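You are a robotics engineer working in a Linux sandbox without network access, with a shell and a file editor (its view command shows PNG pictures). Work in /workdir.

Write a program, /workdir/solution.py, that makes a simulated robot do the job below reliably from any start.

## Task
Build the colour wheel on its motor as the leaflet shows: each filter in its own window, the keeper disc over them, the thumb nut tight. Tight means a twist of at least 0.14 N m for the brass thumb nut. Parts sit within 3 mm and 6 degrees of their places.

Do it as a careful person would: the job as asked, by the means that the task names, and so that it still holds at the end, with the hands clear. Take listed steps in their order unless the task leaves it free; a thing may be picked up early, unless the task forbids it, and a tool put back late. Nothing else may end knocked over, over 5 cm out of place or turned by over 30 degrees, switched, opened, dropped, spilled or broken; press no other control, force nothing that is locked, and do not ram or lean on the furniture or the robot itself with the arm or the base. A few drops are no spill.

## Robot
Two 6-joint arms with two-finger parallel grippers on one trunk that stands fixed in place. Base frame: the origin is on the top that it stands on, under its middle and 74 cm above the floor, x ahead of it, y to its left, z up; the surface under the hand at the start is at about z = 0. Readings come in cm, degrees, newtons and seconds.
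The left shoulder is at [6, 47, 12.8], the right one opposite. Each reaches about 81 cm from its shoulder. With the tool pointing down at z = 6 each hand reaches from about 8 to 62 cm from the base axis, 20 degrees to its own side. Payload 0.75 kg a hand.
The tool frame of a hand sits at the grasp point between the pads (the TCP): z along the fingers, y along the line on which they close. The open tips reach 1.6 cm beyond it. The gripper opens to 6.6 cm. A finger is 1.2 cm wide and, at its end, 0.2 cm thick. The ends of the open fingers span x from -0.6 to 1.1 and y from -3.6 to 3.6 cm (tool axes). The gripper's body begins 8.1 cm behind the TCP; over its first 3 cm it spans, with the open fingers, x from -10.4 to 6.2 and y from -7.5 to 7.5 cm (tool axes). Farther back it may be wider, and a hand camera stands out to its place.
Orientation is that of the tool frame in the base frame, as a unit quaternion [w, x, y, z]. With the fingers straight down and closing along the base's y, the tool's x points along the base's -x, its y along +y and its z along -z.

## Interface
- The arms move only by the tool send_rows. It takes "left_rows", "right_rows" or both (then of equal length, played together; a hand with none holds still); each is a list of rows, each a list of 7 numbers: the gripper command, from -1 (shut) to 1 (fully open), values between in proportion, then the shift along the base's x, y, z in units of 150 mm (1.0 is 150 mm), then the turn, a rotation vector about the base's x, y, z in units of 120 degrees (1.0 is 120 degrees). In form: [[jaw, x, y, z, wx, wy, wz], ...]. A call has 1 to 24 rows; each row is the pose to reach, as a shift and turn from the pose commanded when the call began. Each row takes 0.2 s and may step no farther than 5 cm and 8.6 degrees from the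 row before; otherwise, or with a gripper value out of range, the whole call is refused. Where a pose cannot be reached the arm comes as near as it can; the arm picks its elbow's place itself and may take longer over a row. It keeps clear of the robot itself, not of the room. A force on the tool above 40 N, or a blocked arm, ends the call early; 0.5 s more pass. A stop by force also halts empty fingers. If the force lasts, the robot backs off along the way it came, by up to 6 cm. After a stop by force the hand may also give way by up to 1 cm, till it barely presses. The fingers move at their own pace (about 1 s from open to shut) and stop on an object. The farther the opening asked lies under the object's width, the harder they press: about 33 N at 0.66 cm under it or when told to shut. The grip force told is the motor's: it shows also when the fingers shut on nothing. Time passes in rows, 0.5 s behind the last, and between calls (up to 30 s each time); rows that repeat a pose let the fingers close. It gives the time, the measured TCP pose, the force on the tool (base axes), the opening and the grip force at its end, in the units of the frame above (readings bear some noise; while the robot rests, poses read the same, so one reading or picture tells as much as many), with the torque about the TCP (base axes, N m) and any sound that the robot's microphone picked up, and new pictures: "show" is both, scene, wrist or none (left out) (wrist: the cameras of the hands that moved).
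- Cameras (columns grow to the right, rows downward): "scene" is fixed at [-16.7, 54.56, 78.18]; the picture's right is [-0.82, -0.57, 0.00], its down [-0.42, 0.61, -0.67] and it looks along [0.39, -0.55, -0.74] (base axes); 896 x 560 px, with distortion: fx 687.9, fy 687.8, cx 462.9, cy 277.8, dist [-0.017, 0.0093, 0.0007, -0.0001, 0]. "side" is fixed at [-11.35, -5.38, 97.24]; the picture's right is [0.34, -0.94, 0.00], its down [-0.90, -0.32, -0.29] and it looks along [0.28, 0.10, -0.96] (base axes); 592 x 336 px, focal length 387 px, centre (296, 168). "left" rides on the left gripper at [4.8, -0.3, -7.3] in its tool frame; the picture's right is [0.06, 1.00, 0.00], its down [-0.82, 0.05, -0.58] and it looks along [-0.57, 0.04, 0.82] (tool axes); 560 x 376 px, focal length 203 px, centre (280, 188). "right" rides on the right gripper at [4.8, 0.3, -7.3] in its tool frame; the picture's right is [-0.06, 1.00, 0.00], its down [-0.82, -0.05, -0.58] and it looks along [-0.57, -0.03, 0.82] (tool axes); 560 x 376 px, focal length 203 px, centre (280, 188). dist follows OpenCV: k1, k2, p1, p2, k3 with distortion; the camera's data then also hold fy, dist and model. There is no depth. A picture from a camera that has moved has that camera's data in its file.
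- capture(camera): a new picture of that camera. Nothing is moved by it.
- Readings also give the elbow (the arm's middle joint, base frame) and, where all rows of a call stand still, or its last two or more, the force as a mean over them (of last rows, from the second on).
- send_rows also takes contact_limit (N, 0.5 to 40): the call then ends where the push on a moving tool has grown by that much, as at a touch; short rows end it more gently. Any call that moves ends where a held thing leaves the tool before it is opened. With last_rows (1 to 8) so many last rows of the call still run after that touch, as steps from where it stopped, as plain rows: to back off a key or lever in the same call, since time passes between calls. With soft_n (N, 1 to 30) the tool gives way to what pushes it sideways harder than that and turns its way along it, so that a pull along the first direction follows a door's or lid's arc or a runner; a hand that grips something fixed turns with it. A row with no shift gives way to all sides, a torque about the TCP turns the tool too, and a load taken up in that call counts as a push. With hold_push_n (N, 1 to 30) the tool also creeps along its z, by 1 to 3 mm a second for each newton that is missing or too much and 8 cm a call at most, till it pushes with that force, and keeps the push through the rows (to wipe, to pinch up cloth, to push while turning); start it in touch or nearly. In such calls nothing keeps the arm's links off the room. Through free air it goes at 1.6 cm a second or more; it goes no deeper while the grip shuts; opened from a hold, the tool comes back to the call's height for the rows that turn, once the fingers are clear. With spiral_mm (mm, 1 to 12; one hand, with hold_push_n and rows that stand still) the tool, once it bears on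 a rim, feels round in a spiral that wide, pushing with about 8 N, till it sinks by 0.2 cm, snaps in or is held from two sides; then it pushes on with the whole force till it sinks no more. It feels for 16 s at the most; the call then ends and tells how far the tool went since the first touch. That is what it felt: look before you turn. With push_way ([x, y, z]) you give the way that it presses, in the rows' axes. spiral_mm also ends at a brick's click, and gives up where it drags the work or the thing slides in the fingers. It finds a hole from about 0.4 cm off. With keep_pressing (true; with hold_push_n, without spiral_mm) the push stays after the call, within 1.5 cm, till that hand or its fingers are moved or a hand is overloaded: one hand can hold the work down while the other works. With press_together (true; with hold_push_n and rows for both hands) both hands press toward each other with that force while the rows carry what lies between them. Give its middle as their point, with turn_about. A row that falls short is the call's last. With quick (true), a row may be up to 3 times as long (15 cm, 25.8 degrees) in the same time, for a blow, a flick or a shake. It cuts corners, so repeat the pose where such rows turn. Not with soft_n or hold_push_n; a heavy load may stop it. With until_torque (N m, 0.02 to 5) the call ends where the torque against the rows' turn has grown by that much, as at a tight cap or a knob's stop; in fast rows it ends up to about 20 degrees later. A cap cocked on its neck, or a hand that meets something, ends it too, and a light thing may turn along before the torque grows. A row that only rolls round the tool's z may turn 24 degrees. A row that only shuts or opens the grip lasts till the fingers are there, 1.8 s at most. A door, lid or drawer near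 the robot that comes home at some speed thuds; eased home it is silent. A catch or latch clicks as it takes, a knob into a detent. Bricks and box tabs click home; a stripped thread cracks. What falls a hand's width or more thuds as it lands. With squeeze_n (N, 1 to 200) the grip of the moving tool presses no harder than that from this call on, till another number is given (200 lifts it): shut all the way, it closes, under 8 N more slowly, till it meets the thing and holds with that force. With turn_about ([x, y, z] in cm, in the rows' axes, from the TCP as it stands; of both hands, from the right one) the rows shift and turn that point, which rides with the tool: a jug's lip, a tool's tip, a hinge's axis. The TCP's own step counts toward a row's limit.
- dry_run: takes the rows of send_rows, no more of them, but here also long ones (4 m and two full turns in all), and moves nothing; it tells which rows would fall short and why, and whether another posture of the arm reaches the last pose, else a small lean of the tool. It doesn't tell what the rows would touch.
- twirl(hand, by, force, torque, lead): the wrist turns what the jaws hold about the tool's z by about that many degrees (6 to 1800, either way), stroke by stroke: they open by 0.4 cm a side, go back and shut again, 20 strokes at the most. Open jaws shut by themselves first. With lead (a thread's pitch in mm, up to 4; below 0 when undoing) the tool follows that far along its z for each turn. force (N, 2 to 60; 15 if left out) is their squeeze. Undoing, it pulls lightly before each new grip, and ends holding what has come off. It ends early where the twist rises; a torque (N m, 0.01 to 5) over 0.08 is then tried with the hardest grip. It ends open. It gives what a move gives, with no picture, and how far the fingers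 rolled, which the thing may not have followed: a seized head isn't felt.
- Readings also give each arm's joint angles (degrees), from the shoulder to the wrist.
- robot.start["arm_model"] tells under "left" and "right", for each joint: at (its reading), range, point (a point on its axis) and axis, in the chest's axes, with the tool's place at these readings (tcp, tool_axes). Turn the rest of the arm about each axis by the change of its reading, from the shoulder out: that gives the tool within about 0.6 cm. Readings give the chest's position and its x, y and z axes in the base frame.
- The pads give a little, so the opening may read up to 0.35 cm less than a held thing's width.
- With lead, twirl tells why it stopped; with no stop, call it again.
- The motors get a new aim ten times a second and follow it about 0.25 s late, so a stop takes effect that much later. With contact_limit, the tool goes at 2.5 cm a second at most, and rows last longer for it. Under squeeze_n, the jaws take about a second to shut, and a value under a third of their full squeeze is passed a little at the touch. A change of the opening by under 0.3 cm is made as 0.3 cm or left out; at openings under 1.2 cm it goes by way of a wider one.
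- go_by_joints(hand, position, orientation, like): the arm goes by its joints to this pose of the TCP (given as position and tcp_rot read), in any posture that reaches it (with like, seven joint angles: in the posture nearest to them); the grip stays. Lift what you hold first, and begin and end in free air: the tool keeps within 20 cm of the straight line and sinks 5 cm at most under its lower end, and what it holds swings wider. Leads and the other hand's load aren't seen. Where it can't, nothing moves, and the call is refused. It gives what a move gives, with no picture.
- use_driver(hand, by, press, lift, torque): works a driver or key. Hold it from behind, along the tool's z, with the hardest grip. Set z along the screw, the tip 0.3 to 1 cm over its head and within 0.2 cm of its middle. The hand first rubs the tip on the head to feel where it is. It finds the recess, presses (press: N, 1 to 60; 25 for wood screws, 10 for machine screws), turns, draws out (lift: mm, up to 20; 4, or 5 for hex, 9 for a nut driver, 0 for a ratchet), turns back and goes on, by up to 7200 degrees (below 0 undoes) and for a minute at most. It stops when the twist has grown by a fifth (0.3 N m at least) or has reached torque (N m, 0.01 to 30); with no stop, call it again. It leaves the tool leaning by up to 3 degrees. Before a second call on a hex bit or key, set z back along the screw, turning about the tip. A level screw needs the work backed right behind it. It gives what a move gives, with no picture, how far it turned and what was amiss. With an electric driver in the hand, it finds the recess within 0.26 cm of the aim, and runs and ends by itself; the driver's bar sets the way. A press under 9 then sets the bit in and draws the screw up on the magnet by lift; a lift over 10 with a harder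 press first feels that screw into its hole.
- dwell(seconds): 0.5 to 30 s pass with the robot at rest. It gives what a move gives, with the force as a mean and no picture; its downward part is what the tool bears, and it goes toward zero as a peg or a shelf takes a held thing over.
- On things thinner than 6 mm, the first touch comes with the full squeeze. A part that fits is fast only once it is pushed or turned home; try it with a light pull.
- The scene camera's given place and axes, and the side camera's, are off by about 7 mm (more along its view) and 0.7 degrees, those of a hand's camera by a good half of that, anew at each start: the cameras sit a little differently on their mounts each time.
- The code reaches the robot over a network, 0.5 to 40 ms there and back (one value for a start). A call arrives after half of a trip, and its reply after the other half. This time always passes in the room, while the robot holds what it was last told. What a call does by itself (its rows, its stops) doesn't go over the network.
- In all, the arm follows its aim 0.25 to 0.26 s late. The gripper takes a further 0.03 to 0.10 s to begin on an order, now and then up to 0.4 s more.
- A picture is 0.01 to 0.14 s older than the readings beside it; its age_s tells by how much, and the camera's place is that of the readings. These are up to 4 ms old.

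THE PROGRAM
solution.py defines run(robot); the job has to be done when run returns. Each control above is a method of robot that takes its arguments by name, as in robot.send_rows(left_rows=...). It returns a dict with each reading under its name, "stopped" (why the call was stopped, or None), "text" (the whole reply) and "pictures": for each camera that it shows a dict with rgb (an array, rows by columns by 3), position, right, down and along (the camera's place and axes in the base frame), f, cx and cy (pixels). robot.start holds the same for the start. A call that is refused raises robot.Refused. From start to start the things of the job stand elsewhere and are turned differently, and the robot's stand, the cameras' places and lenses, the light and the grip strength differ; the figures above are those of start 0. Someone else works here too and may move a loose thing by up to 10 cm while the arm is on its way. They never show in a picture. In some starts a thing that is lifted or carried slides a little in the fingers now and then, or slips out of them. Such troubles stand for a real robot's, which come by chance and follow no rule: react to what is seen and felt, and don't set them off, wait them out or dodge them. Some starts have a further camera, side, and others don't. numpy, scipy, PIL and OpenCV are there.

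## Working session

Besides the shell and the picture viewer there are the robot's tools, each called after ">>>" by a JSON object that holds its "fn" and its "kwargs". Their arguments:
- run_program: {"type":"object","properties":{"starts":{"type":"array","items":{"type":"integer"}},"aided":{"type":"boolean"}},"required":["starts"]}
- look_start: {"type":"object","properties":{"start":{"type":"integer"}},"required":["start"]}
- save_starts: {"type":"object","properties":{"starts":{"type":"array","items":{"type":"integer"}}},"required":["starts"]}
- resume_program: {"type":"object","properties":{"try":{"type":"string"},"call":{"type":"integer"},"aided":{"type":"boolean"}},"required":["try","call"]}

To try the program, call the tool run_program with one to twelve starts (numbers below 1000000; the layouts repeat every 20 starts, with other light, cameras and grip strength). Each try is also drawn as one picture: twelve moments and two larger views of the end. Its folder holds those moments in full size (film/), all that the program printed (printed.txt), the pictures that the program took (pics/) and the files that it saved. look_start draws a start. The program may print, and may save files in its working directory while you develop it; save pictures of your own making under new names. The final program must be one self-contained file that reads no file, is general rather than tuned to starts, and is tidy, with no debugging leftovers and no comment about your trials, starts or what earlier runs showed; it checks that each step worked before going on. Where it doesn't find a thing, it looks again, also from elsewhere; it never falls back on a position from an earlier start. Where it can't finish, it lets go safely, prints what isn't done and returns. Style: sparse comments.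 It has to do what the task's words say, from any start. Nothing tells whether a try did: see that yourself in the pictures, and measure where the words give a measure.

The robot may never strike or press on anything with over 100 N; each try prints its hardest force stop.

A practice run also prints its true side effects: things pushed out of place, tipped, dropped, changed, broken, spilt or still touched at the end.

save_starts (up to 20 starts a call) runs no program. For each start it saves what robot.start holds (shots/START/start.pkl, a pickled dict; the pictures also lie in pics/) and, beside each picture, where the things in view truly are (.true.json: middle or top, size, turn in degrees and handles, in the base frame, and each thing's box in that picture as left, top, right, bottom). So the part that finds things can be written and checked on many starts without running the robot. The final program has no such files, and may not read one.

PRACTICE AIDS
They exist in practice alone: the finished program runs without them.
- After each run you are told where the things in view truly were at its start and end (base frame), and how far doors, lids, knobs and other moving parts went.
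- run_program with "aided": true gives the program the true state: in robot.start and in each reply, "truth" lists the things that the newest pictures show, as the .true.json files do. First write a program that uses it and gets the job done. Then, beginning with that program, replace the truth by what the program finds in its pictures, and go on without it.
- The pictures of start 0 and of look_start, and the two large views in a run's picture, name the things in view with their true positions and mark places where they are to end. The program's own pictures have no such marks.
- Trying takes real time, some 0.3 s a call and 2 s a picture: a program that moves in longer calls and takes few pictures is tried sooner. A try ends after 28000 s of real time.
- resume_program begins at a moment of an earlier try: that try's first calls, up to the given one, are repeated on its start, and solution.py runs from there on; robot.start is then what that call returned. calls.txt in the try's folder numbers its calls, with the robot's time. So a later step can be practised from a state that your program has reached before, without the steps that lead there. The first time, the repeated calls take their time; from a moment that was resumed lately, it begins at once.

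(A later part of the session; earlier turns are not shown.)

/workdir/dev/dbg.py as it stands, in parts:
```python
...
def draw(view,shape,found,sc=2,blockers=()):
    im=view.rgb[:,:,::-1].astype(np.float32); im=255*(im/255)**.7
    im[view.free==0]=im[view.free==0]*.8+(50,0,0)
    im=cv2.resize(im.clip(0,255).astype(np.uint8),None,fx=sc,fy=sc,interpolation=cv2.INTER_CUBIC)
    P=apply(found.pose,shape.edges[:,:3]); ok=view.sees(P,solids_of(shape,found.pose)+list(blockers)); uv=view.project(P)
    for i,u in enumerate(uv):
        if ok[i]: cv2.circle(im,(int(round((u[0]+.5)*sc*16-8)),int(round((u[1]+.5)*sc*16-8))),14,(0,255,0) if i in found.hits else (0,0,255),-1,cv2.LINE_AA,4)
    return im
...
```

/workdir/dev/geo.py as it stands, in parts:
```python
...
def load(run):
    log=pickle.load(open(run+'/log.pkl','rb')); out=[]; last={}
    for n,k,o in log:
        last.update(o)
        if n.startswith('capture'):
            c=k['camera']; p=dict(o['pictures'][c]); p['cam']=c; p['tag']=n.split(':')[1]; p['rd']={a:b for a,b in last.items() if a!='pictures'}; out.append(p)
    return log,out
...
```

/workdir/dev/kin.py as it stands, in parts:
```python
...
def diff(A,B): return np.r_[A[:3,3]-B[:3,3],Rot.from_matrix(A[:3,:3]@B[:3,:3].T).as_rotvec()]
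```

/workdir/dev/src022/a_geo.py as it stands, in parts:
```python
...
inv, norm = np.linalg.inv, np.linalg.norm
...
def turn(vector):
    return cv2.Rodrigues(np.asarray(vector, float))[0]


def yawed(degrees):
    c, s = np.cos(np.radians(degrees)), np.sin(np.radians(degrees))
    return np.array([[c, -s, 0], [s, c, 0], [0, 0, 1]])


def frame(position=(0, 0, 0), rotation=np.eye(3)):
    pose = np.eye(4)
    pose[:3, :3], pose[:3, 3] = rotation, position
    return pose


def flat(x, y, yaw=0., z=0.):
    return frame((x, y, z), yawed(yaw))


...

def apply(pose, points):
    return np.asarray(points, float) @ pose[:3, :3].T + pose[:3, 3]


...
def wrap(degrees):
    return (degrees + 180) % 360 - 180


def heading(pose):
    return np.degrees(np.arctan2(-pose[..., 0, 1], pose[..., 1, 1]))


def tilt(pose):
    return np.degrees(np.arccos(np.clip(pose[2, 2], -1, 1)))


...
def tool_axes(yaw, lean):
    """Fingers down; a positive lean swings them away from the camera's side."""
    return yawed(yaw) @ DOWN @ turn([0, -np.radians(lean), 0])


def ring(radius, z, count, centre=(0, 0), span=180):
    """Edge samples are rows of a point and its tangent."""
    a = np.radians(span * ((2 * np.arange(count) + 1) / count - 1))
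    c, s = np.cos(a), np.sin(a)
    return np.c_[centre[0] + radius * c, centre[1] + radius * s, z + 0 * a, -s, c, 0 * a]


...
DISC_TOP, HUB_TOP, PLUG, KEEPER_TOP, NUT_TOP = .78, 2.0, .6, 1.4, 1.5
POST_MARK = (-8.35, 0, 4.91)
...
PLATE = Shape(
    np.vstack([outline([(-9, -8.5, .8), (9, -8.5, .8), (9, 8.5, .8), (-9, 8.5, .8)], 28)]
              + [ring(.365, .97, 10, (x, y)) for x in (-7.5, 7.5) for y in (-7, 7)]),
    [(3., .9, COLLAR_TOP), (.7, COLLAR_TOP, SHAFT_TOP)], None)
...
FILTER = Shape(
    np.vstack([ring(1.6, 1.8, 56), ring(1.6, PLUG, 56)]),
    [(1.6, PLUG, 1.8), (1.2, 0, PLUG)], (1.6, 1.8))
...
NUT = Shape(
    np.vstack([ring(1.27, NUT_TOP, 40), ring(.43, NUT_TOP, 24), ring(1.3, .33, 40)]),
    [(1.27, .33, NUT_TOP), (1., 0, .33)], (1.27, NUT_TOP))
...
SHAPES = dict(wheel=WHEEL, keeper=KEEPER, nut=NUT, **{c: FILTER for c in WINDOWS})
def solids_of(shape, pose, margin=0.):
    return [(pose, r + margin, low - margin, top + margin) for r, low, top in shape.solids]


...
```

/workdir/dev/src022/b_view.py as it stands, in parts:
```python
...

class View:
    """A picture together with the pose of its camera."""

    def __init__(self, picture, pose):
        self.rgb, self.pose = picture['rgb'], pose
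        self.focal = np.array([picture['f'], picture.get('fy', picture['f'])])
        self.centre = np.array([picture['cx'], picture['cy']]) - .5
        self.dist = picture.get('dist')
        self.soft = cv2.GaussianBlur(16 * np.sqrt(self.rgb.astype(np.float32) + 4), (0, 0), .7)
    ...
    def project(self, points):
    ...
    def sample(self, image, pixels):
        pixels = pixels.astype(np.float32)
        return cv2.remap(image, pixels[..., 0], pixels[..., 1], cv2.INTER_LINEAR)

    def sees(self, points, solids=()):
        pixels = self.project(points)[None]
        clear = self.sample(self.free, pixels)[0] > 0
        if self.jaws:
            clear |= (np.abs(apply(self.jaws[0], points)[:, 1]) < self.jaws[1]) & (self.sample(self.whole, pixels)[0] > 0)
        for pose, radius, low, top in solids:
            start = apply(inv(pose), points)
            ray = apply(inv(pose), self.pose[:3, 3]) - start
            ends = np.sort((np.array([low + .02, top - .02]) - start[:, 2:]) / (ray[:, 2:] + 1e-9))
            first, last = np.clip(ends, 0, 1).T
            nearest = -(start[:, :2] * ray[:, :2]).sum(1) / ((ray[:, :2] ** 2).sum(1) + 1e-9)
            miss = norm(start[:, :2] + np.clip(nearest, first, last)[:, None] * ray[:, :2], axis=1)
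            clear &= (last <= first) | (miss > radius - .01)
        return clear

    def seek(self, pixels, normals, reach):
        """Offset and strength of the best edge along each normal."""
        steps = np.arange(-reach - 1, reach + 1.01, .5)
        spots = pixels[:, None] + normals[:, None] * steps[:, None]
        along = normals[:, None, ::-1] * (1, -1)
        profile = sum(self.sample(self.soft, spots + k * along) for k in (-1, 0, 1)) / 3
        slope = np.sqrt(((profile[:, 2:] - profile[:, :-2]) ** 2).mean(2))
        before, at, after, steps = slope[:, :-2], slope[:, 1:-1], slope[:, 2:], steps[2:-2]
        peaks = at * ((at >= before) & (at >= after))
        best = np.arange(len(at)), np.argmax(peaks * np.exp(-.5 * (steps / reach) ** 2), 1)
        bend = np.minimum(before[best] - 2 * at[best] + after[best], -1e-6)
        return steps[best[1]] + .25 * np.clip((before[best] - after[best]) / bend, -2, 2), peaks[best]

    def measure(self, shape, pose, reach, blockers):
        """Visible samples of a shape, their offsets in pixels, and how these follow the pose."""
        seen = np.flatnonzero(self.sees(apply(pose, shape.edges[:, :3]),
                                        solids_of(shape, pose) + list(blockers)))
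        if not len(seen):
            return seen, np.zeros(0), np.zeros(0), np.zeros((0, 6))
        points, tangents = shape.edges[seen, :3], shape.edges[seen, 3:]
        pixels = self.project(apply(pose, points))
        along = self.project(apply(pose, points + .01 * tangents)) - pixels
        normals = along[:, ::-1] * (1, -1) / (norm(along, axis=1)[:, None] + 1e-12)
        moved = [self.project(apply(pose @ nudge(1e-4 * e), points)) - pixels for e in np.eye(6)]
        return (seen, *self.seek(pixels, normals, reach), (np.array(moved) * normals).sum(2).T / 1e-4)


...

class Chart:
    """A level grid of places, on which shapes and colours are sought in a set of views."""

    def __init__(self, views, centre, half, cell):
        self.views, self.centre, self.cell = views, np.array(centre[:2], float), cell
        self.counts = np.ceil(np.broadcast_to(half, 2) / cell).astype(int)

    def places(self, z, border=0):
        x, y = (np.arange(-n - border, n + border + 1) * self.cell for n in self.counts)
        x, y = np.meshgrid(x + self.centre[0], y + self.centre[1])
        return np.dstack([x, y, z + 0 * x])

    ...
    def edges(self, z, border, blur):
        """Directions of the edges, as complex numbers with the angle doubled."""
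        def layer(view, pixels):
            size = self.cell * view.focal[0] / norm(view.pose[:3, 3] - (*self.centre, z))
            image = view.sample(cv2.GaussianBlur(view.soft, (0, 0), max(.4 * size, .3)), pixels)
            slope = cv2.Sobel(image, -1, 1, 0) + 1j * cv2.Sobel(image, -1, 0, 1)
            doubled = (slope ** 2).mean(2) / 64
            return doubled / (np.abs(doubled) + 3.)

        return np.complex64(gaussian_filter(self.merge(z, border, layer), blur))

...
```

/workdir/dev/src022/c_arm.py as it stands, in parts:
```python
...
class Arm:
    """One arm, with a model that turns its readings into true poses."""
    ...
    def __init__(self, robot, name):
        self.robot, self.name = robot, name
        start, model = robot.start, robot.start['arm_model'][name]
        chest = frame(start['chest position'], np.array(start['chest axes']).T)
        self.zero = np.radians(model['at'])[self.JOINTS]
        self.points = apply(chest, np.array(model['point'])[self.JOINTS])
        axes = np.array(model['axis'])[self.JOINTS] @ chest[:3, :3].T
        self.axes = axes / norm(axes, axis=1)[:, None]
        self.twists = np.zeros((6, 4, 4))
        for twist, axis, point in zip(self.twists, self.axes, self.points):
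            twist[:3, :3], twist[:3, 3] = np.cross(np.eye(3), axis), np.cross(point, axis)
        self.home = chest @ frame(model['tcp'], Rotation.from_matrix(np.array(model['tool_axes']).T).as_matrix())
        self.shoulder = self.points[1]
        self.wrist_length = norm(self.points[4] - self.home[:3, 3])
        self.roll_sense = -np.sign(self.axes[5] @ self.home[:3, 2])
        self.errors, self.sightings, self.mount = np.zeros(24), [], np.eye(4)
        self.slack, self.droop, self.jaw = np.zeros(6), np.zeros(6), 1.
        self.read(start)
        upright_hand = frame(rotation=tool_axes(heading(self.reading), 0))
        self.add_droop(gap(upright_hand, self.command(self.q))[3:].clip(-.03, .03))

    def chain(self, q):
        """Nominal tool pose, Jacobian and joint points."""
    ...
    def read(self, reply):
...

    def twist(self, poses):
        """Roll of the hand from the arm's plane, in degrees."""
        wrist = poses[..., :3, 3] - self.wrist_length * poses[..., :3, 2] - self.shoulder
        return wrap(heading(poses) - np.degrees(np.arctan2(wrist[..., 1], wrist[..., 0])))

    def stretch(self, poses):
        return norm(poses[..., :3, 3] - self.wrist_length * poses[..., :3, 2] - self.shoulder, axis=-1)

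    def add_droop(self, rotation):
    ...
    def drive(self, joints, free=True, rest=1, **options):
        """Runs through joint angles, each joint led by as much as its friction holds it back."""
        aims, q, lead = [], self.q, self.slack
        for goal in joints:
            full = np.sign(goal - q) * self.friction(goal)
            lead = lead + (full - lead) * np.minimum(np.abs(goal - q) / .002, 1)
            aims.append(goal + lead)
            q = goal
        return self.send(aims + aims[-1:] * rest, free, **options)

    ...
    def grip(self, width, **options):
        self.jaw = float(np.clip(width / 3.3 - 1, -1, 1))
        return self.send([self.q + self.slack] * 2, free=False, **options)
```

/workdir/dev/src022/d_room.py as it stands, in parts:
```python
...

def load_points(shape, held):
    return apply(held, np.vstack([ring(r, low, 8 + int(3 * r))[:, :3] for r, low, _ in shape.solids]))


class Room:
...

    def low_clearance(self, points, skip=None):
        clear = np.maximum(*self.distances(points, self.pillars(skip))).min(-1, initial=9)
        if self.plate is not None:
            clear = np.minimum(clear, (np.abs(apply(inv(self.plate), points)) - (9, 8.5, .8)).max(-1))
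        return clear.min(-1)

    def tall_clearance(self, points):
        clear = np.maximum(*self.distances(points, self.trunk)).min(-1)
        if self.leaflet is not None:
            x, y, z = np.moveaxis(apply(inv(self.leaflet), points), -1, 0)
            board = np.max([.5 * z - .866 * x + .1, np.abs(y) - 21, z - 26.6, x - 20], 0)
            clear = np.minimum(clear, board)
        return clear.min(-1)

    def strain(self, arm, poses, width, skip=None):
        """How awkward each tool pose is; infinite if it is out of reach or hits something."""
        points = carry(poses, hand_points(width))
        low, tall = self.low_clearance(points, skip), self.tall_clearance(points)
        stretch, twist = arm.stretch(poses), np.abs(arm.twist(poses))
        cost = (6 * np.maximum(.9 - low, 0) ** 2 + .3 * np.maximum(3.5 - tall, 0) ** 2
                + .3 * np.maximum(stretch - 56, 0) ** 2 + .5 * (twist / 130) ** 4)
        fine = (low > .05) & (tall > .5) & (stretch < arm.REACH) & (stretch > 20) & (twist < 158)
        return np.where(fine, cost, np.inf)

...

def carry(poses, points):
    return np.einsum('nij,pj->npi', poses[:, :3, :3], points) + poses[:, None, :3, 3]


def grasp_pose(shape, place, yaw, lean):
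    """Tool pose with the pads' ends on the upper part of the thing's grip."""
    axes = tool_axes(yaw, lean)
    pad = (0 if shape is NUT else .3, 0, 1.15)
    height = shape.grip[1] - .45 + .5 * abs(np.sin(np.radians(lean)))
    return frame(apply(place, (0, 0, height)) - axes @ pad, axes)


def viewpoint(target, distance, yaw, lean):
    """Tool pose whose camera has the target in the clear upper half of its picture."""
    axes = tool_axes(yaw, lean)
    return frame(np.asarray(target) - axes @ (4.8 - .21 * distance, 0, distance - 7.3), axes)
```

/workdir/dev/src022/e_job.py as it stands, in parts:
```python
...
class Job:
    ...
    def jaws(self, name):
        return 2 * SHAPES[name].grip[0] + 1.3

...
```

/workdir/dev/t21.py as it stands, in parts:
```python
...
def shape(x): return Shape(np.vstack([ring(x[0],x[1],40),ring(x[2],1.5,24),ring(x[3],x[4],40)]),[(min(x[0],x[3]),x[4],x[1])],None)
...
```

```bash
cd /workdir/dev/src; python - <<'E'
import re
def sub(f,a,b):
    s=open(f).read(); assert s.count(a)==1,(f,a,s.count(a)); open(f,'w').write(s.replace(a,b))
# ---- geometry
sub('a_geo.py','''def frame(position''','''def tipped(bearing, degrees):
    """Rotation that leans the z axis toward that bearing."""
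    return turn(yawed(bearing) @ (0, np.radians(degrees), 0))


def frame(position''')
sub('a_geo.py','''def apply(pose, points):
    return np.asarray(points, float) @ pose[:3, :3].T + pose[:3, 3]
''','''def about(pose, point, rotation):
    """The pose turned about one of its own points."""
    return pose @ frame(point, rotation) @ inv(frame(point))


def unit(vectors):
    return vectors / (norm(vectors, axis=-1, keepdims=True) + 1e-12)


def apply(pose, points):
    return np.asarray(points, float) @ pose[:3, :3].T + pose[:3, 3]


def carry(poses, points):
    return np.einsum('nij,pj->npi', poses[:, :3, :3], points) + poses[:, None, :3, 3]
''')
sub('a_geo.py','np.clip(pose[2, 2], -1, 1)','np.clip(pose[..., 2, 2], -1, 1)')
sub('a_geo.py','''np.vstack([ring(1.6, 1.8, 56), ring(1.6, PLUG, 56)]),''','''np.vstack([ring(1.6, 1.8, 56), ring(1.6, PLUG, 56), ring(1.19, 1.8, 28), ring(1.2, 0, 40)]),''')
sub('a_geo.py','''ring(.43, NUT_TOP, 24), ring(1.3, .33, 40)]),''','''ring(.43, NUT_TOP, 24), ring(1.3, .33, 40),
               ring(1., 0, 32), ring(.43, 0, 24)]),''')
# ---- view
s=open('b_view.py').read()
a=s.index('    def sees('); b=s.index('    def seek(')
s=s[:a]+'''    def frames(self, points):
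        """Whether points lie in the picture and clear of the fingers."""
        pixels = self.project(points)[None]
        clear = self.sample(self.free, pixels)[0] > 0
        if self.jaws:
            between = np.abs(apply(self.jaws[0], points)[:, 1]) < self.jaws[1]
            clear |= between & (self.sample(self.whole, pixels)[0] > 0)
        return clear

    def sees(self, points, solids):
        clear = np.ones(len(points), bool)
        for pose, radius, low, top in solids:
            start = apply(inv(pose), points)
            ray = apply(inv(pose), self.pose[:3, 3]) - start
            ends = np.sort((np.array([low + .02, top - .02]) - start[:, 2:]) / (ray[:, 2:] + 1e-9))
            first, last = np.clip(ends, 0, 1).T
            nearest = -(start[:, :2] * ray[:, :2]).sum(1) / ((ray[:, :2] ** 2).sum(1) + 1e-9)
            miss = norm(start[:, :2] + np.clip(nearest, first, last)[:, None] * ray[:, :2], axis=1)
            clear &= (last <= first) | (miss > radius - .01)
        return clear

    def trace(self, edges, pose):
        """Pixels and directions of edge samples."""
        pixels = self.project(apply(pose, edges[:, :3]))
        return pixels, unit(self.project(apply(pose, edges[:, :3] + .01 * edges[:, 3:])) - pixels)

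'''+s[b:]
a=s.index('        seen = np.flatnonzero(self.sees('); b=s.index('        moved = [')
s=s[:a]+'''        points = apply(pose, shape.edges[:, :3])
        seen = np.flatnonzero(self.frames(points) & self.sees(points, solids_of(shape, pose) + list(blockers)))
        if not len(seen):
            return seen, np.zeros(0), np.zeros(0), np.zeros((0, 6))
        pixels, along = self.trace(shape.edges[seen], pose)
        points, normals = shape.edges[seen, :3], along[:, ::-1] * (1, -1)
'''+s[b:]
s=s.replace('''            image = view.sample(cv2.GaussianBlur(view.soft, (0, 0), max(.4 * size, .3)), pixels)
            slope = cv2.Sobel(image, -1, 1, 0) + 1j * cv2.Sobel(image, -1, 0, 1)
            doubled = (slope ** 2).mean(2) / 64
            return doubled / (np.abs(doubled) + 3.)
''','''            return directions(view.sample(cv2.GaussianBlur(view.soft, (0, 0), max(.4 * size, .3)), pixels))
''').replace('''        """Directions of the edges, as complex numbers with the angle doubled."""
        def layer''','''        def layer''')
s=s.replace('''class View:''','''def directions(image):
    """Directions of the edges, as complex numbers with the angle doubled."""
    slope = cv2.Sobel(image, -1, 1, 0) + 1j * cv2.Sobel(image, -1, 0, 1)
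    doubled = (slope ** 2).mean(2) / 64
    return doubled / (np.abs(doubled) + 3.)


class View:''')
s=s.replace('''class Chart:''','''def scan(views, shape, places, poses, cell):
    """For each pose about the origin, the score and pose at the place where the edges agree best."""
    scores, middle = np.zeros((len(poses), len(places))), frame(places.mean(0))
    for view in views:
        blur = .45 * cell * view.focal[0] / norm(view.pose[:3, 3] - middle[:3, 3])
        field = gaussian_filter(directions(view.soft) * view.free, blur)
        field = np.float32(np.dstack([field.real, field.imag]))
        for score, pose in zip(scores, poses):
            edges = shape.edges[view.sees(apply(middle @ pose, shape.edges[:, :3]), solids_of(shape, middle @ pose))]
            edges = edges[np.linspace(0, len(edges) - 1, 36).astype(int)]
            phases = (view.trace(edges, middle @ pose)[1] @ (1, 1j)) ** 2
            found = view.sample(field, view.project(places[:, None] + apply(pose, edges[:, :3])))
            score -= (found[..., 0] @ phases.real + found[..., 1] @ phases.imag) / len(edges) / len(views)
    return [(score.max(), frame(places[score.argmax()]) @ pose) for score, pose in zip(scores, poses)]


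class Chart:''')
open('b_view.py','w').write(s)
# ---- arm
sub('c_arm.py','''        self.wrist_length = norm(self.points[4] - self.home[:3, 3])
''','''        self.upper_length, self.fore_length, self.wrist_length = norm(
            np.diff([*self.points[[1, 2, 4]], self.home[:3, 3]], axis=0), axis=1)
''')
sub('c_arm.py','''    def twist(self, poses):
        """Roll of the hand from the arm's plane, in degrees."""
        wrist = poses[..., :3, 3] - self.wrist_length * poses[..., :3, 2] - self.shoulder
        return wrap(heading(poses) - np.degrees(np.arctan2(wrist[..., 1], wrist[..., 0])))

    def stretch(self, poses):
        return norm(poses[..., :3, 3] - self.wrist_length * poses[..., :3, 2] - self.shoulder, axis=-1)
''','''    def wrist(self, poses):
        return poses[..., :3, 3] - self.wrist_length * poses[..., :3, 2] - self.shoulder

    def twist(self, poses):
        """Heading of the hand from the arm's plane, in degrees."""
        wrist = self.wrist(poses)
        return wrap(heading(poses) - np.degrees(np.arctan2(wrist[..., 1], wrist[..., 0])))

    def stretch(self, poses):
        return norm(self.wrist(poses), axis=-1)

    def wrist_angles(self, poses):
        """Bend and roll of the wrist, in degrees."""
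        out, stretch = unit(self.wrist(poses)), self.stretch(poses)[:, None]
        cos = np.clip((self.fore_length ** 2 + stretch ** 2 - self.upper_length ** 2)
                      / (2 * self.fore_length * stretch), -1, 1)
        forearm = cos * out - np.sqrt(1 - cos ** 2) * unit((0, 0, 1) - out[:, 2:] * out)
        x, y, z = np.einsum('ni,nij->jn', forearm, poses[:, :3, :3])
        return np.degrees(np.arctan2(np.hypot(x, y), z)), np.degrees(np.arctan2(y, -x))
''')
sub('c_arm.py','aims, q, lead = [], self.q, self.slack','aims, q, lead = [], self.q, np.zeros(6)')
# ---- room
s=open('d_room.py').read()
a=s.index('def load_points'); b=s.index('    def low_clearance')
s=s[:a]+'''def hull_points(shape):
    return np.vstack([ring(r, z, 8 + int(3 * r))[:, :3] for r, *ends in shape.solids for z in ends])


class Room:
    """Where things are, and how far a hand keeps from them."""

    # centre of the top and radius of the trunk's pieces and the arms' bases, with a margin
    TRUNK = (((0, 0, 5), 7.8), ((0, 0, 12), 6.5), ((0, 0, 200), 4.8), ((6, 47, 16), 11), ((6, -47, 16), 11))

    def __init__(self):
        self.base, self.plate, self.leaflet, self.parts = np.eye(4), None, None, {}

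    def anchor(self, left, right):
        """Places the trunk by the measured shoulders."""
        across = left - right
        self.base = flat(*(left + right)[:2] / 2, np.degrees(np.arctan2(-across[0], across[1]))) @ flat(-6, 0)

    def pillars(self, skip=None):
        """The low things as pillars: centre of the top, radius, lean."""
        found = [(pose, (0, 0, top), r)
                 for name, pose in self.parts.items() if name != skip for r, _, top in SHAPES[name].solids]
        if self.plate is not None:
            found += [(self.plate, (0, 0, top), r) for r, _, top in PLATE.solids] + [(self.plate, POST_MARK, 1.)]
        return [(*apply(pose, top), r, *pose[:2, 2]) for pose, top, r in found]

    @staticmethod
    def distances(points, pillars):
        """Sideways and upward distance of each point from each pillar."""
        x, y, top, radius, lean_x, lean_y = np.reshape(pillars, (-1, 6)).T
        x, y = points[..., :1] - x, points[..., 1:2] - y
        return np.hypot(x, y) - radius, points[..., 2:] - top + lean_x * x + lean_y * y

'''+s[b:]
s=s.replace('''        clear = np.maximum(*self.distances(points, self.trunk)).min(-1)
''','''        trunk = [(*apply(self.base, top), r, 0, 0) for top, r in self.TRUNK]
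        clear = np.maximum(*self.distances(points, trunk)).min(-1)
''')
a=s.index('        low, tall = self.low_clearance'); b=s.index('        return np.where(fine')
s=s[:a]+'''        low = np.minimum(self.low_clearance(points, skip), 2 * points[..., 2].min(-1))
        tall, stretch, (bend, roll) = self.tall_clearance(points), arm.stretch(poses), arm.wrist_angles(poses)
        cost = (6 * np.maximum(.9 - low, 0) ** 2 + .3 * np.maximum(3.5 - tall, 0) ** 2
                + .3 * np.maximum(stretch - 56, 0) ** 2 + .5 * (roll / 130) ** 4)
        fine = ((low > .05) & (tall > .5) & (stretch < arm.REACH) & (stretch > 20)
                & (bend > 22) & (bend < 118) & (np.abs(roll) < 158) & (np.abs(arm.twist(poses)) < 160))
'''+s[b:]
a=s.index('def carry('); b=s.index('def viewpoint')
s=s[:a]+'''def grasp_pose(shape, place, yaw, lean):
    """Tool pose with the pads' ends on the thing's grip; yaw and lean count from its axis."""
    axes = tipped(np.degrees(np.arctan2(place[1, 2], place[0, 2])), tilt(place)) @ tool_axes(yaw, lean)
    cos, sin = np.cos(np.radians(lean)), np.sin(np.radians(lean))
    height = shape.grip[1] - .6 + np.copysign(.45 * abs(cos) + .5 * abs(sin) - .3, cos)
    return frame(apply(place, (0, 0, height)) - axes @ (0 if shape is NUT else .3, 0, 1.15), axes)


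def backed(poses, distance):
    """Tool poses drawn back upward, in the plane of the pads."""
    closing, poses = poses[..., :3, 1], poses.copy()
    poses[..., :3, 3] += distance * unit((0, 0, 1) - closing[..., 2:] * closing)
    return poses


'''+s[b:]
open('d_room.py','w').write(s)
E
cd /workdir; sed -i 's/ok=view.sees(P,solids_of(shape,found.pose)+list(blockers))/ok=view.frames(P)\&view.sees(P,solids_of(shape,found.pose)+list(blockers))/' dev/dbg.py; python dev/build.py; cat > dev/t30.py <<'E'
import sys; sys.path.insert(0,'/workdir/dev')
from dbg import *
class R: start=pickle.load(open('/workdir/shots/0/start.pkl','rb'))
a=Arm(R(),'right'); rng=np.random.default_rng(0)
for _ in range(8):
    q=a.q+np.radians(rng.uniform(-1,1,6)*(30,20,30,70,30,130)); p=a.chain(q)[0][None]
    print(np.degrees(q),np.ravel(a.wrist_angles(p)),a.twist(p))
E
python dev/t30.py
```

```text
[ 46.85 -10.72  66.15 -67.76 107.48 145.7 ] [107.52 145.74] [-174.61]
[ 45.03   7.67  96.31  60.83 107.64 -90.9 ] [107.64 -90.85] [106.95]
[ 60.08 -20.17 107.48 -45.49 110.48  49.17] [110.46  49.21] [-70.01]
[ 26.62  -4.61  65.4  -52.68  98.92  76.66] [98.91 76.71] [-88.87]
[ 45.56  -6.17 123.53  67.24  99.82  77.51] [99.82 77.58] [-75.5]
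[ 49.94  -5.96  71.8   30.93  90.21 -10.95] [ 90.17 -10.92] [24.27]
[ 37.79  14.07 119.74 -19.99  92.98  -7.93] [92.95 -7.9 ] [19.4]
[44.29 -8.   87.19 54.56 72.32 70.42] [72.31 70.5 ] [-92.82]
```

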